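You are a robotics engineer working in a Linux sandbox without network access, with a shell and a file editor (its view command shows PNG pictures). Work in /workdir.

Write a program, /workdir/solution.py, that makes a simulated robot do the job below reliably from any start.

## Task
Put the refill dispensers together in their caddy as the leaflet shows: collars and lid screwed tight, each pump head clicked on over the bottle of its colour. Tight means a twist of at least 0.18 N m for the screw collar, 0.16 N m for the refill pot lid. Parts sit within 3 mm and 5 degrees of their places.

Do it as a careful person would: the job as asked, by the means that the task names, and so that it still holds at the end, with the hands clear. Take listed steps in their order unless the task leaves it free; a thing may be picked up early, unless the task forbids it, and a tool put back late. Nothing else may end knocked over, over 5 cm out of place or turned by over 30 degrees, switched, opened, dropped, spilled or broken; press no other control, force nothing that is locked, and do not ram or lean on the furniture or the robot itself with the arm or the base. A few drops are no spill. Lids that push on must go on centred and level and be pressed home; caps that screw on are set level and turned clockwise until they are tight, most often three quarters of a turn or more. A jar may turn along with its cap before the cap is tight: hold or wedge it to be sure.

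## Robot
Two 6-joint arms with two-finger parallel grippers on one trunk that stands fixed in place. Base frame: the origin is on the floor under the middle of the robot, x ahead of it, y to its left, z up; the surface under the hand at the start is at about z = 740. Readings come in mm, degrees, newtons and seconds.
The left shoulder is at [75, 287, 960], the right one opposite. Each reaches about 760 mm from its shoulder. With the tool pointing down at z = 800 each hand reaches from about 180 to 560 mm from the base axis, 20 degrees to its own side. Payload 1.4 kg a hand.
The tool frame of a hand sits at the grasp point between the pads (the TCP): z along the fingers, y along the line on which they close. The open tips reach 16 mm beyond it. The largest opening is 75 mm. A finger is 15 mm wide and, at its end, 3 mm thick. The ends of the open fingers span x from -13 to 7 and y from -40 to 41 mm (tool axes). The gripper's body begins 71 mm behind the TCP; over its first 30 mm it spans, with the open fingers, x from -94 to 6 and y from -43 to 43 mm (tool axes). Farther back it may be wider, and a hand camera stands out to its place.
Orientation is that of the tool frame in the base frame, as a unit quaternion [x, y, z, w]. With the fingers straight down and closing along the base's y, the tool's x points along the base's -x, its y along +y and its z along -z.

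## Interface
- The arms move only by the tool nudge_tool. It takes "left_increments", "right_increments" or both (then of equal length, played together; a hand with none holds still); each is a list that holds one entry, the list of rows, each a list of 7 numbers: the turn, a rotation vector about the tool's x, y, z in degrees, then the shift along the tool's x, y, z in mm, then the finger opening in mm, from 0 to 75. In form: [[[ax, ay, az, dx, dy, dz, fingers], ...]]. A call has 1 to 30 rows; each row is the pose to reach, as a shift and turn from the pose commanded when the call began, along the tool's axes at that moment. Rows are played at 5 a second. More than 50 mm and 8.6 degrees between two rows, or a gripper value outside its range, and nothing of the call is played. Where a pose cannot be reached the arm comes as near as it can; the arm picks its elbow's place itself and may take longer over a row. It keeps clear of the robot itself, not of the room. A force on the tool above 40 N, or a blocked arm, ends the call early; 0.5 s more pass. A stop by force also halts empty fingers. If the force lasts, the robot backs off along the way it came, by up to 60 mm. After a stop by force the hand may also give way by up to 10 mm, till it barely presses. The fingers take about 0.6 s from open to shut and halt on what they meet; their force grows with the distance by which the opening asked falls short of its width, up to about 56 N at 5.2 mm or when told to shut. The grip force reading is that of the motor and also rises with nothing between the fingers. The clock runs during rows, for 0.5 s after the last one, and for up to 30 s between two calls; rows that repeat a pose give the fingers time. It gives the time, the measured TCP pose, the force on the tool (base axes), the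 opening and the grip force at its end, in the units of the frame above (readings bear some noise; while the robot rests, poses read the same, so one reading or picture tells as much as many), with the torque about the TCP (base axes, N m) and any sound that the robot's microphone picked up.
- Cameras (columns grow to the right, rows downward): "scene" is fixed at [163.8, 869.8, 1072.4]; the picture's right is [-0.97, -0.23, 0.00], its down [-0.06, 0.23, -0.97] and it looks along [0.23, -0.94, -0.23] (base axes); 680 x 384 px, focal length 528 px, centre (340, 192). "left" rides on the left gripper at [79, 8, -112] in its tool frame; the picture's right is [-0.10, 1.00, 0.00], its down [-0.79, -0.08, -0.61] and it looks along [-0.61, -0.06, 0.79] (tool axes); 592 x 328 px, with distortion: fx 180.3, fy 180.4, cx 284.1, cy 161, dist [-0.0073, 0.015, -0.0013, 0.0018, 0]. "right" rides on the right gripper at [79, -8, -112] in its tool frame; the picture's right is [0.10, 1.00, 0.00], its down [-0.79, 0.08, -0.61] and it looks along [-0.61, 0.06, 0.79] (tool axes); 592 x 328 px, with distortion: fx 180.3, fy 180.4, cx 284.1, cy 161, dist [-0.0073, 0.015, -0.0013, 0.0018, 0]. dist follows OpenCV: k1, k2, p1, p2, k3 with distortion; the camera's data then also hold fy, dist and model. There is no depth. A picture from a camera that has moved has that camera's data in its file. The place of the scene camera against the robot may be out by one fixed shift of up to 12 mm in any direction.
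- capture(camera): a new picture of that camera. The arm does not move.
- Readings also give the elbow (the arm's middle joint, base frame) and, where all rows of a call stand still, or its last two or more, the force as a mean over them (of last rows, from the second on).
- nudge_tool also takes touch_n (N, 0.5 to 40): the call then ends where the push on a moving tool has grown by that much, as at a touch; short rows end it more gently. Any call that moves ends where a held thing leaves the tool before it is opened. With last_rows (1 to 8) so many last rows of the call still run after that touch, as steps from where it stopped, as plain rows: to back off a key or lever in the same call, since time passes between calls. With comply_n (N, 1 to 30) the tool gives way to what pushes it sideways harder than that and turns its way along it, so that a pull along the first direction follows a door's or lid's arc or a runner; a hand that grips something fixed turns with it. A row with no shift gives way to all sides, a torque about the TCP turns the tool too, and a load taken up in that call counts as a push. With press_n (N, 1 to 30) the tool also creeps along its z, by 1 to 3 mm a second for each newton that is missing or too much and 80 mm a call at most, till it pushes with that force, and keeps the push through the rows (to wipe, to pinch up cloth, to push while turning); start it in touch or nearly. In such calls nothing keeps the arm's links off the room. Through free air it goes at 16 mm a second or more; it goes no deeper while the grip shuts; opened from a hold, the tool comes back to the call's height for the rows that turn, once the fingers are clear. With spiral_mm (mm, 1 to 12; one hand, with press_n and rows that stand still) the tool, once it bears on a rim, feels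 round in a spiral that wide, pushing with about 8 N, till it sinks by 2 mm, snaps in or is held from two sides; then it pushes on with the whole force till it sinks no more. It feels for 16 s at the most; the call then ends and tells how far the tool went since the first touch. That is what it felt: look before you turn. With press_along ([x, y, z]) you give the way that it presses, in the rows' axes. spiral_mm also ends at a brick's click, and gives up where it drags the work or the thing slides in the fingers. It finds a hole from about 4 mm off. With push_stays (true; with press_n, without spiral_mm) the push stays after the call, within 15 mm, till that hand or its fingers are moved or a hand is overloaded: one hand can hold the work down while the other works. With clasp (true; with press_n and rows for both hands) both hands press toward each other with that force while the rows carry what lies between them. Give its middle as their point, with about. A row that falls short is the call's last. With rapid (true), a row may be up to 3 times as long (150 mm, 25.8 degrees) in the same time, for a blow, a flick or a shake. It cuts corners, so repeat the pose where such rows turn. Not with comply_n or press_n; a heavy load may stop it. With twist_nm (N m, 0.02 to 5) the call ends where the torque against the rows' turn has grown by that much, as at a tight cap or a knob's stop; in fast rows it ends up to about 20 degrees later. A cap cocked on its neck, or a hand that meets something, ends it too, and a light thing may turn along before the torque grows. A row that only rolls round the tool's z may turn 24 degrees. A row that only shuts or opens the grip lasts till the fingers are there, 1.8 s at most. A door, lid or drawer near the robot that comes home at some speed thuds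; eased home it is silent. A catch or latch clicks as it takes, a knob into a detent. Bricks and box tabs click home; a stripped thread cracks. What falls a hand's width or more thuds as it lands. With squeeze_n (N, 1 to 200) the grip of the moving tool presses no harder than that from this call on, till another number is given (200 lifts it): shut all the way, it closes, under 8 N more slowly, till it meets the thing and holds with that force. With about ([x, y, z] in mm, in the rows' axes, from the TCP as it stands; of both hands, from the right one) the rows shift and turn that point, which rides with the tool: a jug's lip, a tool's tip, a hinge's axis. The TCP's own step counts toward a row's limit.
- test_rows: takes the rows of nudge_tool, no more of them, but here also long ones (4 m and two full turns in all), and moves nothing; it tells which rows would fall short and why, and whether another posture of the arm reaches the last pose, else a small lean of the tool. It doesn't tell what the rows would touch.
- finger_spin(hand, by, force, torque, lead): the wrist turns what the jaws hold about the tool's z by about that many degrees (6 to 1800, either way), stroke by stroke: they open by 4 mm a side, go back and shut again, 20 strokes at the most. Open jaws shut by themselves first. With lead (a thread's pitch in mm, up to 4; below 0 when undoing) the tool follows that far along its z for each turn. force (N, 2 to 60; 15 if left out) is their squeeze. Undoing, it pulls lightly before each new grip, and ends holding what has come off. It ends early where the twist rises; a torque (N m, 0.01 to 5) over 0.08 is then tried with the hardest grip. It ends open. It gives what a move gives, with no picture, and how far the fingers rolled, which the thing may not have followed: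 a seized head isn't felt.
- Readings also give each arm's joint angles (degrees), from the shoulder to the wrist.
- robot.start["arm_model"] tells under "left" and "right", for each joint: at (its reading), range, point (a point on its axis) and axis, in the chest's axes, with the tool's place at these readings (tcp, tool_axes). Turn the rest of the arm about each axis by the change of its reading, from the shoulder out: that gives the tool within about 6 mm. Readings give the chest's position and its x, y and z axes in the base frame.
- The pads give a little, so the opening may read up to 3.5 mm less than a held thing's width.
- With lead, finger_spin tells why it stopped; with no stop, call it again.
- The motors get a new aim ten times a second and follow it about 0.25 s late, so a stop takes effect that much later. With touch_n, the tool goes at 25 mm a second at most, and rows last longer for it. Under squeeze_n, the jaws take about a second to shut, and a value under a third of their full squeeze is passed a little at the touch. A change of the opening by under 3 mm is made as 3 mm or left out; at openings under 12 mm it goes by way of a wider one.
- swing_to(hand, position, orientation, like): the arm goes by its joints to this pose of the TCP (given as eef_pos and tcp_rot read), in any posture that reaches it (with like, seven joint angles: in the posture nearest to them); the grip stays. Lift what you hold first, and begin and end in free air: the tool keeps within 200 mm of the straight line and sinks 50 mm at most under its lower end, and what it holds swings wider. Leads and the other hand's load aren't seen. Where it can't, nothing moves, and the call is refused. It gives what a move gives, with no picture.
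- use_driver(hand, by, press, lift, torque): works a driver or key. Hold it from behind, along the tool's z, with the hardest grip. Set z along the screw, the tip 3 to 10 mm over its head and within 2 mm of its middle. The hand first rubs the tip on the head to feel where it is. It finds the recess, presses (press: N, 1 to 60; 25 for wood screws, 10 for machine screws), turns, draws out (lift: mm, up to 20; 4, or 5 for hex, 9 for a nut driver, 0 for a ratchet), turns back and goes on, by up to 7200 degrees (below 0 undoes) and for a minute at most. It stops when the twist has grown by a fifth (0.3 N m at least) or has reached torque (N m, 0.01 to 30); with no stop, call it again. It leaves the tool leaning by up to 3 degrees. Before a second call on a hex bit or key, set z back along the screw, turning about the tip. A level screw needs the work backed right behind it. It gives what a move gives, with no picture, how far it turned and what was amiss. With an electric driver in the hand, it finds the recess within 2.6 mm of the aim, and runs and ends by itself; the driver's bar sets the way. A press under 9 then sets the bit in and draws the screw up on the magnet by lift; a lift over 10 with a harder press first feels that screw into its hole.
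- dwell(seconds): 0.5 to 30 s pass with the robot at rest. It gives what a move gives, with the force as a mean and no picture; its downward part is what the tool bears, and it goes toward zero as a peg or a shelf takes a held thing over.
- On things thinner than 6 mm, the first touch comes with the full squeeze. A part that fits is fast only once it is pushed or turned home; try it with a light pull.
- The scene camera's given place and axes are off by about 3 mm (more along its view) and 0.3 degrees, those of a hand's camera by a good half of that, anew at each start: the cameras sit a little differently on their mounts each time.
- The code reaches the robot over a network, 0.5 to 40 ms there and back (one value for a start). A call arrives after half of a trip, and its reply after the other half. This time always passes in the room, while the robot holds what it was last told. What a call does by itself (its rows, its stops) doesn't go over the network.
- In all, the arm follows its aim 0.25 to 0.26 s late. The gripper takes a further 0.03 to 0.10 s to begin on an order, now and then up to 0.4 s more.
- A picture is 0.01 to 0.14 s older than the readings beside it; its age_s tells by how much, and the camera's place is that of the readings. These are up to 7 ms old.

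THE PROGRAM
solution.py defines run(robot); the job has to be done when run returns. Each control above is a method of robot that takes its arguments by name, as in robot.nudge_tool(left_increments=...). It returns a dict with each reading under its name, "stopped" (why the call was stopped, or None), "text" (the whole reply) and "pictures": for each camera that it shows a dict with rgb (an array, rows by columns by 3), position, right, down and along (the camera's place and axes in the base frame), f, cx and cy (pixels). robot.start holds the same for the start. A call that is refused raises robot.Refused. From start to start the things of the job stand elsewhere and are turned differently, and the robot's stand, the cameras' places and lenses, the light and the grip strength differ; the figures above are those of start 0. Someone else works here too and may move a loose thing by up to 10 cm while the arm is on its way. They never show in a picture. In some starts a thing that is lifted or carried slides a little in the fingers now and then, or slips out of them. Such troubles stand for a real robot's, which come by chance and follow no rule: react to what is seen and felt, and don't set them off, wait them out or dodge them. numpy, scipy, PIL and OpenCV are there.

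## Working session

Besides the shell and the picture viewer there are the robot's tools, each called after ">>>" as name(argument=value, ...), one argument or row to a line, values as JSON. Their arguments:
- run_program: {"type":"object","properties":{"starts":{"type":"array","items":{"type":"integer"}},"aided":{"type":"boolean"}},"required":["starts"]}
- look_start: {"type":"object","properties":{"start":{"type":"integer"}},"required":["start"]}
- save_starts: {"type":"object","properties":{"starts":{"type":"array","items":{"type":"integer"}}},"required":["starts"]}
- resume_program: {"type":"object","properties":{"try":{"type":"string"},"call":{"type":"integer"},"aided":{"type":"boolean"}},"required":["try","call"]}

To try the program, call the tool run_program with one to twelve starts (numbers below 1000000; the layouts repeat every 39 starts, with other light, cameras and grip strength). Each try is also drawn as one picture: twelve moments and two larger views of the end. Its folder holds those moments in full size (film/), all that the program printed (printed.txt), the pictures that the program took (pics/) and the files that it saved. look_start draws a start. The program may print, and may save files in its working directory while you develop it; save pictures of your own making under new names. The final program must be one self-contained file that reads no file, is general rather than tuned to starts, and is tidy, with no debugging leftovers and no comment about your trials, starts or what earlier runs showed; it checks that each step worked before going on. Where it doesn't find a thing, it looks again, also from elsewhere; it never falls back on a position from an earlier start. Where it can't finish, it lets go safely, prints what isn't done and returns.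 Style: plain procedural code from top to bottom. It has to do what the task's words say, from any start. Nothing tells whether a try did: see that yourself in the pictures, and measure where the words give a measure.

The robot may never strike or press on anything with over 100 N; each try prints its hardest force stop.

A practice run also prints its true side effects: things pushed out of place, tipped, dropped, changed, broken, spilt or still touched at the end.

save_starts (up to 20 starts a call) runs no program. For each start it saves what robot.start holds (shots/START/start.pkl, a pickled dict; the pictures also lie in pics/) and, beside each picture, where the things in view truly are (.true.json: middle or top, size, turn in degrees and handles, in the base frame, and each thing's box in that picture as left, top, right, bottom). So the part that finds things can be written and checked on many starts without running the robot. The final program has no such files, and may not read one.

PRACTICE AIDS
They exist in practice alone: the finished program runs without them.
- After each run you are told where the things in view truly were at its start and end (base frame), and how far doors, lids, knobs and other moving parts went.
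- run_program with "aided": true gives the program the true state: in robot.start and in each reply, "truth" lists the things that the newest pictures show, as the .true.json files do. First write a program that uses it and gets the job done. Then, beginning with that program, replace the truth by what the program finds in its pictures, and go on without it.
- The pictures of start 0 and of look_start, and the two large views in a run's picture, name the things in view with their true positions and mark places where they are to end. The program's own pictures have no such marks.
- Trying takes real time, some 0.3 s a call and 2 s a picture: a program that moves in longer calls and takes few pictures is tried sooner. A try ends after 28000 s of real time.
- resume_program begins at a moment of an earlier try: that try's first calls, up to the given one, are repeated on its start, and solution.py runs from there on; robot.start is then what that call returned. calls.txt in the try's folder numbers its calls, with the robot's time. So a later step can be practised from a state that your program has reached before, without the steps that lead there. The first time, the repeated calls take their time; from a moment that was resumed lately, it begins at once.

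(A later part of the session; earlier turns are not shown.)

```bash
cd /workdir; cat src/75_screwing.py src/80_job.py
```

```text
# ---------------------------------------------------------------- screwing

LEAD = 3.0
TIGHT = 0.28  # N m, well above what is asked for and well below what strips a thread


def high_grip(cap, yaw, pitch):
    """A grip high on a cap, which keeps the fingertips off the jar's shoulder."""
    return raised(grip_pose(cap.kind, yaw, pitch), 2.5 + pitch / 15)


def stroke_range(hand, cap, pitch):
    """The longest run of grip yaws, in the cap's frame, over which the hand can turn it."""
    outward = bearing(cap.T[:3, 3] - shoulder(hand)) - bearing(cap.T[:, 0])
    runs = [[]]
    for yaw in outward + np.arange(-105, 106, 7.5):
        if stance_cost(hand, cap.T @ high_grip(cap, yaw, pitch), GRIP[cap.kind][0] + 11, 16, stack_at(cap.T)) < 2.5:
            runs[-1].append(yaw)
        else:
            runs.append([])
    run = max(runs, key=len) or [0]
    return run[0], run[-1]


def best_strokes(cap):
    """The hand and pitch that turn the cap farthest in one stroke, and the yaws at the stroke's ends."""
    options = [(hand, pitch, *stroke_range(hand, cap, pitch)) for hand in SIDE for pitch in (0, 8, 15, 22, 30)]
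    hand, pitch, last, first = max(options, key=lambda o: min(o[3] - o[2], 150) - 1.5 * o[1] + 20 * (o[0] == S.working) - 200 * (o[3] - o[2] < 20))
    if first - last < 20:
        raise Mishap("no hand can turn it there")
    return hand, pitch, last, first


def arc(hand, cap, pitch, start, end, step, force=0.0):
    """The joints that take the hand round the cap's axis between two yaws, pushing down with a force."""
    rows = []
    for yaw in np.linspace(start, end, int(abs(end - start) / step) + 2)[1:]:
        grip = high_grip(cap, yaw, pitch)
        q = joints_at(hand, cap.T @ grip)
        rows.append(q + lead_for(hand, q, -UP * force, inverse(grip)[:3, 3]))
    return rows


def yaw_on(hand, cap, near):
    """The hand's yaw in the cap's frame."""
    return near + wrap(bearing((inverse(cap.T) @ tool(hand))[:, 1]) - 90 - near)


def twist_of(hand):
    """The clockwise twist with which the hand turns, without the joints' friction."""
    return S.reading[hand + "_ft_torque"][2] - 0.04


def tighten(hand, cap, pitch, yaw, last):
    """Turns on in small steps, pressing down so that the caddy stays; tells whether the cap got tight."""
    firm = 0
    while yaw - 4 > last - 8 and firm < 2:
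        rows = arc(hand, cap, pitch, yaw, yaw - 3.6, 1.5, 10.0)
        play(hand, rows + rows[-1:])
        yaw = yaw_on(hand, cap, yaw)
        note("   tighten", round(yaw, 1), round(twist_of(hand), 2), S.reading[hand + "_ft_torque"])
        firm = firm + 1 if twist_of(hand) > TIGHT else 0
    return firm == 2


def screw(cap):
    """Turns a cap that sits on its neck clockwise, stroke by stroke, till a fresh grip finds it tight."""
    hand, pitch, last, first = best_strokes(cap)
    note("  strokes", hand, pitch, round(last), round(first))
    size, turn, tight = GRIP[cap.kind][0], 0.0, False
    travel(hand, raised(cap.T @ high_grip(cap, first, pitch), 30), size + 11)
    sight_pocket(look(hand), cap.seat[0])
    while turn < 1400:
        settle(hand, cap.T @ high_grip(cap, first, pitch), 1.0, tries=3)
        shut_on(hand, size, 45)
        yaw = first
        if not tight:
            rows = arc(hand, cap, pitch, first, last, 7 if turn < 400 else 4, 2.5)
            tight = play(hand, rows + rows[-1:], twist_nm=0.15) or twist_of(hand) > 0.15
            yaw = yaw_on(hand, cap, (first + last) / 2)
            note("  stroke", round(turn + first - yaw), tight, round(twist_of(hand), 2), difference(tool(hand), cap.T @ high_grip(cap, yaw, pitch))[:3], width(hand))
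        if tight:
            tight = tighten(hand, cap, pitch, yaw, last)
            yaw = yaw_on(hand, cap, yaw)
            note("  tightened", round(turn + first - yaw), round(first - yaw), tight)
        turn += first - yaw
        height = max(cap.seat[1] - LEAD * (first - yaw) / 360, HOME[cap.kind])
        cap.T, cap.seat = raised(cap.T, height - cap.seat[1]), (cap.seat[0], height)
        relax(hand)
        set_fingers(hand, size + 11)
        if tight and first - yaw < 12:
            withdraw(hand, 45)
            return
        play(hand, arc(hand, cap, pitch, yaw, first, 8))
    raise Mishap("it turns without getting tight")
# ---------------------------------------------------------------- the job

COLOURS = ("green", "blue", "pink", "gold")  # of the jars, pocket by pocket
# Heights of a part's foot over the pocket's floor: where it may catch, where it comes to rest, and where it ends.
CATCH = {"bottle": 22, "pot": 22, "insert": 32, "collar": 95, "lid": 56, "head": 122.5}
REST = {"bottle": 0, "pot": 0, "insert": 14, "collar": 88, "lid": 50, "head": 119}
HOME = {"bottle": 0, "pot": 0, "insert": 14, "collar": 82, "lid": 45, "head": 114}
# The heights at which it halts on its way down, and the force with which it is felt in.
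HOVER = {"bottle": (47, 27), "pot": (47, 27), "insert": (114, 102, 83, 38), "collar": (138, 126, 112),
         "lid": (78, 62), "head": (147, 129)}
FEEL = {"bottle": 4.5, "pot": 4.5, "insert": 2.5, "collar": 3.5, "lid": 3.5, "head": 2.5}
# Where it is tried in turn, along the camera's view and across it.
TRIALS = ((0, 0), (2.5, 0), (-2.5, 0), (0, 2.2), (0, -2.2), (4.5, 0), (-4.5, 0))


def parts_in(pocket):
    return sorted((thing for thing in S.things if thing.seat is not None and thing.seat[0] == pocket), key=lambda part: part.seat[1])


def sight_pocket(view, pocket):
    """Measures where the caddy and the jar in a pocket stand; gives the pose of that jar's foot or of the pocket."""
    seen = refit(S.caddy, [view], standing(S.caddy, 3))
    follow_caddy()
    axis = seat_at(pocket, 0)
    for part in parts_in(pocket):
        if (part.kind in JARS or part.kind in ("lid", "collar") and not seen) and refit(part, [view], standing(part, 1)):
            axis[:2, 3], seen = part.T[:2, 3], seen or part.match > 0.6
    if not seen:
        raise Mishap("the caddy is not where it was")
    for part in parts_in(pocket):
        part.T = raised(axis, part.seat[1])
    return axis


def height_over(hand, base):
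    return held_pose(hand)[2, 3] - base[2, 3]


def bring_over(hand, pocket, turn):
    """Holds a part high over its pocket, and has the caddy looked for where it is not below."""
    thing = S.holding[hand]
    tops = [part.seat[1] + 2 * middle_of(part.kind)[2] for part in S.things if part.seat is not None]
    for _ in range(3):
        high = drawn_in(hand, seat_at(pocket, max(HOVER[thing.kind][0], max(tops, default=0) + 10)) @ turn @ inverse(thing.held))
        if high is None:
            raise Mishap("the caddy is out of reach")
        travel(hand, high)
        if refit(S.caddy, [look(hand)], standing(S.caddy, 4), (6, 4, 3, 2, 2)):
            break
        locate_caddy()


def descend(hand, base):
    """Lowers the held part to just over where it may catch; tells whether nothing has held it up."""
    return all(hold_at(hand, raised(base, height), 1.2) for height in HOVER[S.holding[hand].kind][1:])


def feel_in(hand, base):
    """Lowers the held part, circling where it catches; tells whether it has come to rest in its place."""
    kind = S.holding[hand].kind
    catch, rest, force = CATCH[kind], REST[kind], FEEL[kind]
    through = catch - min(3.5, (catch - rest) / 2)
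    creep(hand, raised(base, catch - 2) @ inverse(S.holding[hand].held), 2)
    bear(hand, raised(base, catch - 2), force - 1.5)
    note("  touch", difference(held_pose(hand), base))
    for radii in ((0.5, 2.5), (2.5, 4.5)):
        bear(hand, raised(base, catch), force, radii, 3)
        note("  wiggle", difference(held_pose(hand), base))
        if height_over(hand, base) < through:
            break
    height = through + 1
    while rest + 1 < height_over(hand, base) < height - 1:
        height = height_over(hand, base)
        bear(hand, pose([*held_pose(hand)[:2, 3], base[2, 3] + max(height - 6, rest)], base[:3, :3]), force - 0.5, (1, 1), 1)
        note("  down", difference(held_pose(hand), base))
    return height_over(hand, base) < min(rest + 6, through)


def press_on(hand, base):
    """Sets the held head on its stem and presses where it sinks; tells whether it has snapped on."""
    touch = raised(base, CATCH["head"] - 2)
    creep(hand, touch @ inverse(S.holding[hand].held), 2)
    bear(hand, touch, 1.5)
    note("  touch", difference(held_pose(hand), base))
    top = height_over(hand, base)
    bear(hand, touch, FEEL["head"], (0.5, 2.5), 3)
    note("  wiggle", difference(held_pose(hand), base))
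    for force in (8, 13, 17, 21):
        bear(hand, pose([*held_pose(hand)[:2, 3], base[2, 3] + REST["head"]], base[:3, :3]), force)
        note("  press", force, difference(held_pose(hand), base), "snap" in S.reading["text"])
        sunk = top - height_over(hand, base)
        if "snap" in S.reading["text"] or force < 20 and sunk > 8.5:
            return True
        if sunk < 0.17 * force:
            break
    return False


def check_seat(thing, pocket, height):
    """Looks, if need be also from elsewhere, whether a part sits at this height in its pocket; gives its turn there."""
    thing.seat = pocket, height
    follow_caddy()
    for angle in (None, 0, 50):
        view = look(S.working) if angle is None else look_at(centre(thing), 170, parts_in(pocket), slant(angle))
        sight_pocket(view, pocket)
        seat = thing.T
        seen = refit(thing, [view], [0.5, 0.5, 3, 1, 1, standing(thing, 2)[5]]) and thing.match > 0.55
        miss, thing.T = difference(thing.T, seat), seat
        note("  seat", seen, miss)
        if seen and abs(miss[2]) < 5:
            return miss[5]
    thing.seat = None
    raise Mishap("it does not sit in its place")


def place_caddy():
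    """Stands the caddy where both hands can work on it."""
    if not S.front_known:
        locate_caddy()
        find_front()
        S.front_known = True
    plan = fetch(S.caddy, caddy_places, False)
    set_down(plan.hand, plan.goal, plan.goal)
    locate_caddy()


def put_in(thing, pocket):
    """Puts a jar into its pocket, an insert into its bottle, a cap on its neck or a head on its stem."""
    kind = thing.kind
    plan = fetch(thing, lambda: [(0, seat_at(pocket, REST[kind]))], True)
    hand = plan.hand
    bring_over(hand, pocket, plan.turn)
    for ahead, aside in TRIALS:
        travel(hand, seat_at(pocket, HOVER[kind][0]) @ plan.turn @ inverse(thing.held))
        base = sight_pocket(check_load(hand), pocket) @ plan.turn
        if descend(hand, base):
            base = sight_pocket(look(hand) if kind == "insert" else check_load(hand), pocket) @ plan.turn
            base = pose(rot_z(bearing(tool(hand)[:, 1]) - 90) @ [ahead, aside, 0]) @ base
            hold_at(hand, raised(base, CATCH[kind] + 3))
            note("  hover", difference(held_pose(hand), base))
            if press_on(hand, base) if kind == "head" else feel_in(hand, base):
                break
        relax(hand)
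        withdraw(hand, HOVER[kind][0] - height_over(hand, base))
    else:
        raise Mishap("it does not go in")
    relax(hand)
    thing.seat = pocket, (HOME if kind == "head" else REST)[kind]
    let_go(hand, 55 if kind == "bottle" else 40)


def set_in(thing, pocket):
    """Puts a part in its place unless it is there already, and checks it; gives its turn against that place."""
    if thing.seat is None:
        put_in(thing, pocket)
    return check_seat(thing, *thing.seat)


def screw_on(cap, pocket):
    set_in(cap, pocket)
    screw(cap)
    check_seat(cap, pocket, HOME[cap.kind])


def click_on(head, pocket):
    """Clicks a head on and turns it till its nozzle points to the caddy's front."""
    for allowed in (2.5, 2.8, 3.1, 3.5):
        askew = set_in(head, pocket)
        if abs(askew) < allowed:
            return
        options = stances(head, [(0, head.T)], True, True)
        if not options:
            break
        hand, grip = min(options, key=lambda option: options[option][0] + 2 * (option[0] != S.working))
        as_it_is = turned(head.T @ grip_pose("head", *grip), head.T[:3, 3], askew * UP)
        travel(hand, raised(as_it_is, 25), 30)
        settle(hand, as_it_is, 0.8)
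        shut_on(hand, GRIP["head"][0], 15)
        creep(hand, turned(tool(hand), head.T[:3, 3], -np.sign(askew) * (abs(askew) - 1) * UP))
        relax(hand)
        set_fingers(hand, 30)
        withdraw(hand, 40)
    raise Mishap("its nozzle does not point to the front")


def next_of(kind, colour=None):
    """A part of this kind that is not yet in the caddy; one whose place is known comes first."""
    loose = [thing for thing in S.things if thing.kind == kind and colour in (None, thing.colour) and thing.seat is None]
    return min(loose, key=lambda thing: np.inf if thing.T is None else thing.T[0, 3])


def look_round():
    """Calibrates the arms and finds the furniture and the parts."""
    views, T = learn_the_arms()
    learn_wood(views)
    S.caddy = new_thing("caddy", T)
    find_furniture(views)
    for T in rack_places():
        new_thing("insert", T, "white")
    kinds = ["bottle"] * 3 + ["pot"] + ["collar"] * 3 + ["lid"] + ["head"] * 3
    find_all([new_thing(kind, None, colour) for kind, colour in zip(kinds, COLOURS + ("gold",) * 4 + COLOURS[:3])], views)


def stand_back():
    """Lets go of what a hand still holds, as low over the table as it can, and parks the hands."""
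    for hand in SIDE:
        thing = S.holding[hand]
        if thing is not None:
            thing.T = held_pose(hand)
            for _, T in free_places(thing, thing.T[:3, :3], room_map(thing), 1):
                set_down(hand, T, T)
    if S.working is not None:
        travel(S.working, parking_pose(S.working))


def achieve(what, step, *arguments):
    """Tries a step till it has worked, getting clear and going about it differently after each mishap; tells whether it has."""
    note("STEP", what)
    S.failed = []
    for S.attempt in range(8):
        try:
            S.visited = []
            if S.attempt and S.front_known:
                locate_caddy()
            step(*arguments)
            return True
        except Mishap as mishap:
            print(f"{what}: {mishap}")
        S.failed += S.visited
        if not any(recover() for _ in range(3)):
            break
    return False


def run(robot):
    begin(robot)
    jars = (("pot", 3), ("bottle", 0), ("bottle", 1), ("bottle", 2))
    steps = [(f"the {COLOURS[pocket]} {kind} into its pocket", set_in, kind, COLOURS[pocket], pocket) for kind, pocket in jars]
    steps += [(f"an insert into the {COLOURS[pocket]} bottle", set_in, "insert", None, pocket) for pocket in range(3)]
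    steps += [(f"a collar on the {COLOURS[pocket]} bottle", screw_on, "collar", None, pocket) for pocket in range(3)]
    steps += [(f"the {COLOURS[pocket]} head on its bottle", click_on, "head", COLOURS[pocket], pocket) for pocket in range(3)]
    steps += [("the lid on the pot", screw_on, "lid", None, 3)]
    left = [what for what, *_ in steps]
    if achieve("looking round", look_round) and achieve("the caddy to a handy place", place_caddy):
        for what, step, kind, colour, pocket in steps:
            if not achieve(what, step, next_of(kind, colour), pocket):
                break
            left.remove(what)
    achieve("the hands clear", stand_back)
    print("Not done: " + "; ".join(left) if left else "All done.")
```

```bash
cd /workdir; cat src/20_shapes.py src/55_finding.py
```

```text
# ---------------------------------------------------------------- shapes

def box(x, y, z0, z1, cx=0.0, cy=0.0):
    return False, np.array([cx - x, cy - y, z0], float), np.array([cx + x, cy + y, z1], float)


def drum(radius, z0, z1):
    return True, np.array([-radius, -radius, z0], float), np.array([radius, radius, z1], float)


JARS = ("bottle", "pot")
POCKETS = (-93.0, -31.0, 31.0, 93.0)
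POCKET_HALF = 20.55
POCKET_FLOOR = 8.0
CADDY_TOP = 30.0
BOARD_TOP = 8.0
BOARD_RIM = 11.0
RACK_Y = 65.0
RACK_HOLES = (-70.0, 0.0, 70.0)

# Each thing's origin is the middle of its foot. The caddy's logo and a head's nozzle face -y.
SOLIDS = {
    "caddy": [box(128, 38, 0, CADDY_TOP)],
    "bottle": [box(20, 20, 0, 80), drum(11.2, 80, 94)],
    "pot": [box(20, 20, 0, 45), drum(18, 45, 56)],
    "lid": [drum(21.7, 0, 16)],
    "collar": [drum(15, 0, 17)],
    "head": [drum(9, 0, 18), box(3, 9, 11.5, 16, cy=-17)],
    "insert": [drum(2, 0, 62), drum(6.5, 62, 80), drum(11.2, 80, 82.3), drum(6, 82.3, 97), drum(3, 97, 108.8)],
    "tray": [box(110, 100, 0, 8)],
    "board": [box(115, 110, 0, 8)],
    "rack": [box(100, 15, 84, 90), box(3, 15, 0, 84, cx=-97), box(3, 15, 0, 84, cx=97)],
    "leaflet": [box(212, 100, low, low + 60, cy=100 + 0.35 * low) for low in range(0, 300, 60)],
    "wall": [box(600, 50, 0, 600, cy=50)],
    "cloth": [drum(30, 0, 60)],
    "shelf": [box(172, 440, 810, 897)],
}


@functools.lru_cache(None)
def extent(kind):
    """The middle and half size of the box round a kind of thing."""
    low, high = (pick([solid[i] for solid in SOLIDS[kind]], 0) for pick, i in ((np.min, 1), (np.max, 2)))
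    return (low + high) / 2, (high - low) / 2


def edge_rows(points, along, first, second, radius, crease):
    """Edge samples: core point, direction, the two faces' normals, rounding, and whether the fold shows."""
    count = len(points)
    columns = [np.broadcast_to(v, (count, 3)) for v in (points, along, first, second)]
    return np.c_[np.hstack(columns), np.full(count, radius), np.full(count, crease)]


def spaced(a, b, gap):
    a, b = np.array(a, float), np.array(b, float)
    count = max(int(np.linalg.norm(b - a) / gap), 2)
    return a + np.linspace(0.1, 0.9, count)[:, None] * (b - a), unit(b - a)


def ring(radius, z, gap, face=1, wall=1, rounding=0.0, crease=True):
    """A round rim between a face that looks up or down and a wall that looks out or in."""
    out = np.array([heading(a) for a in np.linspace(0, 360, int(2 * np.pi * radius / gap), endpoint=False)])
    core = (radius - wall * rounding) * out + (z - face * rounding) * UP
    return edge_rows(core, np.cross(UP, out), face * UP, wall * out, rounding, crease)


def flanks(radius, z0, z1, gap):
    points, along = spaced((0, 0, z0), (0, 0, z1), gap)
    return np.vstack([edge_rows(points, along, 0.0, 0.0, side * radius, False) for side in (-1, 1)])


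def frame(x, y, z, gap, cx=0.0, cy=0.0, face=1, wall=1, rounding=0.0, crease=True):
    """A square rim, as ring gives a round one."""
    rows = []
    for turn, reach, half in ((0, x, y), (90, y, x), (180, x, y), (270, y, x)):
        out, across = heading(turn), heading(turn + 90) * (half - rounding)
        middle = [cx, cy, z - face * rounding] + out * (reach - wall * rounding)
        rows.append(edge_rows(*spaced(middle - across, middle + across, gap), face * UP, wall * out, rounding, crease))
    return np.vstack(rows)


def posts(x, y, z0, z1, gap, rounding=0.0):
    """The four upright edges of a box."""
    rows = []
    for first, second in itertools.product(map(heading, (0, 180)), map(heading, (90, 270))):
        corner = (x - rounding) * first + (y - rounding) * second
        rows.append(edge_rows(*spaced(corner + UP * z0, corner + UP * z1, gap), first, second, rounding, False))
    return np.vstack(rows)


def jar(shoulder_z, top, neck, mouth, label, foot=1.8, rounding=5):
    rows = [frame(20, 20, shoulder_z, 4, rounding=rounding, crease=False),
            frame(20, 20, foot, 3, face=-1, rounding=rounding, crease=False), posts(20, 20, foot, shoulder_z, 4, rounding),
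            ring(neck, top, 3, crease=False), ring(mouth, top, 2.5, wall=-1), flanks(neck, shoulder_z + 1, top - 1, 3)]
    half, low, high = label
    for turn in range(0, 360, 90):
        out, across = heading(turn), heading(turn + 90)
        corners = [20 * out + a * across + z * UP for a, z in ((-half, low), (half, low), (half, high), (-half, high))]
        rows += [edge_rows(*spaced(corners[i - 1], corners[i], 3.5), out, out, 0.0, True) for i in range(4)]
    return np.vstack(rows)


def cap(radius, top, rounding, bore, gap):
    return np.vstack([ring(radius, top, gap, rounding=rounding, crease=False), flanks(radius, 1, top - 1, gap),
                      ring(radius, 0, gap, face=-1, crease=False), ring(bore, 0, 0.6 * gap, face=-1, wall=-1)])


EDGES = {
    "caddy": np.vstack([frame(POCKET_HALF, POCKET_HALF, CADDY_TOP, 6, cx, wall=-1) for cx in POCKETS]
                       + [frame(128, 38, CADDY_TOP, 9)]),
    "tray": frame(110, 100, BOARD_TOP, 12, crease=False),
    "board": frame(115, 110, BOARD_TOP, 12, crease=False),
    "rack": np.vstack([frame(100, 15, 90, 5), posts(100, 15, 8, 86, 8)]),
    "bottle": jar(79, 94, 11.1, 7.7, (15.45, 40.1, 62.1)),
    "pot": jar(45.3, 56, 17.8, 14.25, (15.5, 24.5, 41)),
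    "lid": cap(21.7, 16, 0.5, 18.7, 3),
    "collar": np.vstack([cap(15, 17, 0.3, 12, 2.5), ring(6.25, 17, 1.5, wall=-1)]),
    "head": np.vstack([cap(9, 18, 2.5, 3.2, 1.8), frame(3, 8.5, 11.5, 1.6, cy=-17.5, face=-1, crease=False),
                       frame(3, 8.5, 16, 1.6, cy=-17.5, crease=False)]),
    "insert": np.vstack([flanks(2, 0, 58, 7), flanks(6.5, 62, 80, 3), flanks(5.9, 82, 97, 2.5), flanks(2.9, 97, 108.8, 2.5),
                         ring(2, 0, 0.5, face=-1, crease=False), ring(6.5, 62, 1.5, face=-1, rounding=1, crease=False),
                         ring(11.25, 81.3, 2.5, face=-1, crease=False), ring(11.25, 82.3, 2.5, crease=False),
                         ring(5.9, 97, 2, crease=False), ring(2.9, 108.8, 1.5, rounding=0.5, crease=False)]),
}
# By what share blur and shine may make a thing look larger or smaller than it is.
SWELL = {"bottle": 0.015, "pot": 0.015, "lid": 0.02, "collar": 0.03, "head": 0.04, "insert": 0.02, "caddy": 0.002, "rack": 0.002}


def outline(kind, eye):
    """Points and directions of the edges that a thing shows to an eye, all in the thing's frame."""
    core, along, first, second, rest = np.split(EDGES[kind], [3, 6, 9, 12], axis=1)
    ray = unit(eye - core)
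    facing = np.array([(first * ray).sum(1), (second * ray).sum(1)])
    aside, middle = unit(np.cross(along, ray)), first + second
    aside *= np.where((aside * middle).sum(1) < 0, -1, 1)[:, None]
    both = facing.min(0) > 0.12
    points = core + rest[:, :1] * np.where(both[:, None], unit(middle), aside)
    shown = np.where(both, rest[:, 1] > 0, (facing.max(0) > 0.12) | ~middle.any(1))
    return points, along, shown & ~is_hidden(eye, points, kind, -1.5)


def seat_pose(pocket, height):
    """The pose, in the caddy's frame, of a part that sits at a height in a pocket."""
    return pose([POCKETS[pocket], 0, POCKET_FLOOR + height])


def is_hidden(eye, points, kind, grow):
    """Which points a thing, grown by a margin, hides from the eye; all in the thing's frame."""
    ray = points - eye
    ray = np.where(np.abs(ray) < 1e-9, 1e-9, ray)
    hidden = np.zeros(len(points), bool)
    for is_round, low, high in SOLIDS[kind]:
        t0, t1 = (low - grow - eye) / ray, (high + grow - eye) / ray
        near, far = np.minimum(t0, t1).max(1), np.maximum(t0, t1).min(1)
        if is_round:
            a, b = (ray[:, :2] ** 2).sum(1), ray[:, :2] @ eye[:2]
            root = np.sqrt(np.maximum(b * b - a * (eye[:2] @ eye[:2] - (high[0] + grow) ** 2), 0))
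            near, far = np.maximum(near, (-b - root) / a), np.minimum(far, (-b + root) / a)
        hidden |= (near < far) & (near < 1) & (far > 0)
    return hidden


def finger_corners(side, opening):
    """Two convex pieces of a finger in the tool frame: its tip and its root."""
    def level(z, front, thick):
        return [(x, side * (opening / 2 + t), z) for x, t in ((7, 0), (7, thick), (front, 0), (front, 3))]
    return (np.array(level(16, -6, 3) + level(-20, -42, 11)),
            np.array(level(-20, -42, 11) + level(-48, -74, 19) + level(-62, -94, 24) + level(-70, -94, 24)))


# ---------------------------------------------------------------- finding things

CELL = 3.0
XS, YS = np.arange(130, 740, CELL), np.arange(-690, 690, CELL)
NUMBERS = itertools.count()
LYING = rot_x(90)
# The ways in which a kind of thing can rest, as turns from upright.
RESTS = {"bottle": [np.eye(3), LYING], "pot": [np.eye(3), LYING, rot_x(180)],
         "lid": [np.eye(3), rot_x(180)], "collar": [np.eye(3), LYING, rot_x(180)],
         "head": [np.eye(3), rot_x(180), LYING @ rot_z(76.5), LYING @ rot_z(-76.5)], "insert": [rot_x(83.5)],
         "caddy": [np.eye(3)]}
UPRIGHT = {"bottle": 0.15, "pot": 0.2, "lid": 0.08, "collar": 0.08, "head": 0.04, "insert": 0.0}  # how much likelier that is


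def new_thing(kind, T=None, colour=None):
    thing = SimpleNamespace(number=next(NUMBERS), kind=kind, T=T, colour=colour, held=None, match=1.0, seat=None)
    S.things.append(thing)
    return thing


def things_of(*kinds):
    return [thing for thing in S.things if thing.kind in kinds and thing.T is not None]


@functools.lru_cache(None)
def hulls(kind):
    """The corners of each convex piece of a thing."""
    return [np.array([high[0] * heading(a) + z * UP for a in range(0, 360, 30) for z in (low[2], high[2])] if is_round
                     else list(itertools.product(*zip(low, high)))) for is_round, low, high in SOLIDS[kind]]


def silhouette(view, kind, T, corner=(0, 0), size=None):
    """The pixels that a thing at pose T covers, in the whole picture or in a window of it."""
    mask = np.zeros(size or view.free.shape, np.uint8)
    for points in hulls(kind):
        points = apply(T, points)
        if ((points - view.camera[:3, 3]) @ view.camera[:3, 2]).min() > 5:
            pixels = np.clip(project(view.lens, view.camera, points) - corner, -2000, 2000)
            cv2.fillConvexPoly(mask, cv2.convexHull(np.round(8 * pixels).astype(np.int32)), 1, shift=3)
    return mask


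def unexplained(view, thing):
    """The part of a picture in which neither the gripper nor another known thing shows."""
    covered = sum(silhouette(view, other.kind, other.T) for other in things_of("rack", *RESTS) if other is not thing)
    return (view.free > 0) & (cv2.dilate(covered, np.ones((3, 3), np.uint8)) == 0)


def share_maps(views, names, z, masks=None):
    """For each colour and each cell of a level plane, the share of the views that show the colour there."""
    grid = np.stack(np.broadcast_arrays(XS[:, None], YS[None, :], float(z)), -1)
    total = np.zeros(grid.shape[:2] + (len(names) + 1,))
    for view, mask in zip(views, masks or [view.free > 0 for view in views]):
        layers = np.dstack([mask & colours(view)[name] for name in names] + [mask]).astype(np.float32)
        ray = view.camera[:3, 3] - grid
        steepness = np.maximum(ray[..., 2], 0) / np.linalg.norm(ray, axis=2)
        total += sample(layers, project(view.lens, view.camera, grid)) * (steepness ** 3 * (steepness > 0.25))[..., None]
    return np.moveaxis(total[..., :-1] / (total[..., -1:] + 0.01), -1, 0).astype(np.float32)


def best_patch(layers, yaws, allowed):
    """The level pose at which rectangles, each (map, x from, x to, y from, y to, weight), hold the most."""
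    best, reach = (-np.inf, None), 80
    offsets = np.stack(np.meshgrid(*[CELL * np.arange(-reach, reach + 1)] * 2, indexing="ij"), -1)
    for yaw in yaws:
        x, y = np.moveaxis(offsets @ rot_z(yaw)[:2, :2], -1, 0)
        score = 0
        for image, x0, x1, y0, y1, weight in layers:
            inside = np.clip(np.minimum.reduce([x - x0, x1 - x, y - y0, y1 - y]) / CELL + 0.5, 0, 1)
            score = score + cv2.filter2D(image, -1, (weight * inside).astype(np.float32), borderType=cv2.BORDER_CONSTANT)
        i, j = np.unravel_index(np.where(allowed, score, -np.inf).argmax(), score.shape)
        if score[i, j] > best[0]:
            best = score[i, j], pose([XS[i], YS[j], TABLE], rot_z(yaw))
    return best[1]


def find_furniture(views):
    """Finds the boards, the rack, the leaflet, the walls, the cloth and the table's front edge."""
    wood, grey, pale = share_maps(views, ("wood", "grey", "pale"), TABLE + 4)
    x, y = np.meshgrid(XS, YS, indexing="ij")
    new_thing("shelf", np.eye(4))
    for kind, side in (("tray", y > 0), ("board", y < 0)):
        a, b = extent(kind)[1][:2]
        layers = [(grey - wood, -a, a, -b, b, 1), (wood, -a - 20, a + 20, -b - 20, b + 20, 1), (wood, -a, a, -b, b, -1)]
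        board = new_thing(kind, best_patch(layers, range(-120, -59, 2), side))
        board.T = fit_edges(board, board.T, views, [4, 4, 0.1, 0.01, 0.01, 2], (4, 3, 2, 2)).T
    new_thing("rack", board.T @ pose([0, RACK_Y, BOARD_TOP]))
    layers = [(pale - wood, -210, 210, 0, 25, 1), (wood - pale, -235, 235, -25, 0, 1),
              (wood - pale, -250, -215, 0, 25, 1), (wood - pale, 215, 250, 0, 25, 1)]
    new_thing("leaflet", best_patch(layers, range(-110, -69, 2), x > board.T[0, 3] + 120))
    pink = share_maps(views, ("pink",), TABLE + 25)[0]
    cloth = cv2.erode((pink > 0.7).astype(np.uint8), cv2.getStructuringElement(cv2.MORPH_ELLIPSE, (21, 21)))
    rim = cloth > cv2.erode(cloth, np.ones((3, 3), np.uint8))
    for place in np.c_[x[rim], y[rim]]:
        if all(np.linalg.norm(place - other.T[:2, 3]) > 35 for other in things_of("cloth")):
            new_thing("cloth", pose([*place, TABLE]))
    middle = (XS > board.T[0, 3] - 150) & (XS < board.T[0, 3] + 100)
    walled = (pale[middle] > 0.5).mean(0) > 0.5
    for turn, side, near in ((0, 1, things_of("tray")[0]), (180, -1, board)):
        beyond = side * YS[walled & (side * (YS - near.T[1, 3]) > 150)]
        new_thing("wall", pose([400, side * (beyond.min(initial=700) - 15), TABLE], rot_z(turn)))
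    front = XS[(wood[:, np.abs(YS) < 300] > 0.7).mean(1) > 0.6].min()
    patches = cv2.connectedComponents((pink > 0.5).astype(np.uint8))[1]
    S.table = (x > front) & ~np.isin(patches, patches[cloth > 0])


def ground_at(points, margin=0.0):
    """The height of the table or a board under points, or that of a board's rim where it is within the margin."""
    inside = np.max([(extent(board.kind)[1][:2] - np.abs(apply(inverse(board.T), points)[..., :2])).min(-1)
                     for board in things_of("tray", "board")], 0)
    return TABLE + np.where(np.abs(inside - 2) < margin, BOARD_RIM, BOARD_TOP * (inside > 0))


def middle_of(kind):
    return UP * extent(kind)[0][2]


def centre(thing):
    return apply(thing.T, middle_of(thing.kind))


def resting(kind, R, place):
    """The pose of a thing, turned by R, that rests with its middle over a place."""
    lowest = (np.vstack(hulls(kind)) @ R[2]).min()
    return pose([*(place[:2] - R[:2] @ middle_of(kind)), ground_at([*place[:2], TABLE]) - lowest], R)


def likeness(thing, T, windows):
    """How well a thing at pose T matches a patch of its colour in the windows, from 0 to 1; each may be a little off."""
    both = either = 0.0
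    for w in windows:
        shape = silhouette(w.view, thing.kind, T, w.corner, w.open.shape)
        inside, around = (cv2.matchTemplate(w.padded, mask.astype(np.float32), cv2.TM_CCORR)
                          for mask in (shape, cv2.dilate(shape, w.margin) - shape))
        shown = np.count_nonzero(shape & w.open)
        best = (w.discount * inside / (shown + around + 1)).argmax()
        both += w.weight * min(inside.flat[best], shown) * w.discount.flat[best]
        either += w.weight * (shown + around.flat[best])
    return both / max(either, 1e-9)


def windows_round(thing, point, views, masks):
    """The best few views of a point, each cut down to what lies near it."""
    windows, radius = [], np.linalg.norm(np.vstack(hulls(thing.kind)) - middle_of(thing.kind), axis=1).max() + 7
    cross = np.vstack([np.eye(3), -np.eye(3)])
    for view, mask in zip(views, masks):
        ray = point - view.camera[:3, 3]
        distance, squareness = np.linalg.norm(ray), unit(ray) @ view.camera[:3, 2] * -unit(ray)[2]
        around = project(view.lens, view.camera, point + radius * cross @ view.camera[:3, :3].T)
        low, high = np.clip([around.min(0), around.max(0) + 1], 0, mask.shape[::-1]).astype(int)
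        core = sample(mask.astype(np.float32), project(view.lens, view.camera, point + 0.35 * radius * cross)).mean()
        if core > 0.6 and squareness > 0.25 and (high - low).min() > 4:
            cut = np.s_[low[1]:high[1], low[0]:high[0]]
            colour = (colours(view)[thing.colour] & mask)[cut].astype(np.uint8)
            gap = int((3600 if thing.kind in JARS else 400) / distance) // 2 * 2 + 1
            colour = cv2.morphologyEx(np.pad(colour, gap), cv2.MORPH_CLOSE, np.ones((gap, gap), np.uint8))[gap:-gap, gap:-gap] & mask[cut]
            shifts = np.arange(-3, 4) * distance / view.lens["f"]
            windows.append(SimpleNamespace(view=view, corner=low, open=mask[cut], padded=np.pad(colour, 3).astype(np.float32),
                                           margin=np.ones((int(1000 / distance) * 2 + 3,) * 2, np.uint8), rank=distance / (core ** 2 * squareness),
                                           discount=1 - 0.004 * np.add.outer(shifts ** 2, shifts ** 2),
                                           weight=(core * squareness) ** 2 / np.prod(np.ptp(around, axis=0)) / distance))
    return sorted(windows, key=lambda w: w.rank)[:4]


def climb(thing, R, place, windows):
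    """Shifts and turns a resting thing for as long as it covers its colour better."""
    x = np.array([place[0], place[1], 0.0])
    best = likeness(thing, resting(thing.kind, R, x), windows)
    for size in (5, 2.5, 1.2):
        for step in size * np.vstack([np.diag([1, 1, 3]), np.diag([-1, -1, -3])]):
            for _ in range(4):
                score = likeness(thing, resting(thing.kind, rot_z((x + step)[2]) @ R, x + step), windows)
                if score <= best:
                    break
                x, best = x + step, score
    return best, resting(thing.kind, rot_z(x[2]) @ R, x)


def spots_for(thing, views, masks):
    """The places where the views show a patch of the thing's colour and about its size."""
    size, points = min(extent(thing.kind)[1][0], 16) / CELL, []
    taken = [other for other in things_of("leaflet", "wall", "cloth", *RESTS) if other is not thing]
    for z in TABLE + np.array({"bottle": (70, 25), "pot": (50, 25)}.get(thing.kind, (13,))):
        share = share_maps(views, (thing.colour,), z, masks)[0]
        score = cv2.GaussianBlur(share, (0, 0), 0.6 * size) - cv2.GaussianBlur(share, (0, 0), 2.5 * size)
        peaks = np.argwhere(S.table & (score > 0.08) & (score == cv2.dilate(score, np.ones((11, 11), np.uint8))))
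        spots = [np.array([XS[i], YS[j], TABLE + 4 + middle_of(thing.kind)[2]]) for i, j in sorted(peaks, key=lambda p: -score[tuple(p)])]
        points += [spot for spot in spots if all(gap_to(other, np.r_[spot, 0][None]) > 3 for other in taken)
                   and all(np.linalg.norm(spot - point) > 8 for point in points)][:5]
    return points


def edge_match(thing, T, views):
    """The pose near T that the views bear out by their edges, each on its own, and how well they do."""
    others = [other for other in things_of("rack", *RESTS) if other is not thing]
    fits = [fit_edges(thing, T, [view], [3, 3, 0.3, 0.1, 0.1, 8], (4, 3, 2, 2), others, SWELL[thing.kind]) for view in views]
    step = np.median([difference(fit.T, T) for fit in fits], 0) * [1, 1, 0, 0, 0, 1]
    return sum(fit.match * fit.count for fit in fits) / (sum(fit.count for fit in fits) + 5), moved(T, step)


def shows_socket(T, views):
    """Whether the upper end of a head that stands at pose T has the dark hole in it."""
    top, circle = apply(T, middle_of("head")) + 9 * UP, np.array([heading(angle) for angle in range(0, 360, 30)])
    lights = [[sample(view.image, project(view.lens, view.camera, top + radius * circle)).sum(1) for radius in (1.5, 6)] for view in views]
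    return np.median([np.percentile(inner, 25) / (np.median(outer) + 1) for inner, outer in lights]) < 0.55


def find_all(things, views):
    """Finds things afresh, each in what those before it leave unexplained."""
    for thing in things:
        thing.T = None
    for thing in things:
        find(thing, views)


def find(thing, views, near=None):
    """Looks for a thing that rests on the table or a board, and notes its pose; tells whether it is there."""
    masks, found, checked = [unexplained(view, thing) for view in views], [], []
    for point in spots_for(thing, views, masks):
        windows = windows_round(thing, point, views, masks)
        for rest in RESTS[thing.kind] if windows and (near is None or np.linalg.norm((point - near)[:2]) < 25) else ():
            turns = sorted((rot_z(yaw) @ rest for yaw in range(0, 360, 20)),
                           key=lambda R: -likeness(thing, resting(thing.kind, R, point), windows))
            found.append((*climb(thing, turns[0], point, windows), windows))
    for score, T, windows in sorted(found, key=lambda item: -item[0])[:5]:
        for yaw in range(-45, 45, 15) if thing.kind in JARS else (0,):
            best_views = [w.view for w in windows[:3]]
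            match, fitted = edge_match(thing, turned(T, apply(T, middle_of(thing.kind)), yaw * UP), best_views)
            if thing.kind != "head" or abs(T[2, 2]) < 0.9 or shows_socket(fitted, best_views) == (T[2, 2] < 0):
                checked.append((score + match + UPRIGHT[thing.kind] * (T[2, 2] > 0.9), score, match, fitted))
    checked.sort(key=lambda item: -item[0])
    note("  find", thing.kind, thing.colour, [(round(float(m), 2), round(float(s), 2), T[:2, 3].round().tolist(), round(tilt_of(T))) for t, s, m, T in checked[:5]])
    if not checked or checked[0][0] < 1.1 or checked[0][2] < 0.42:
        return False
    thing.score, _, _, thing.T = checked[0]
    thing.seat = None
    return True
```

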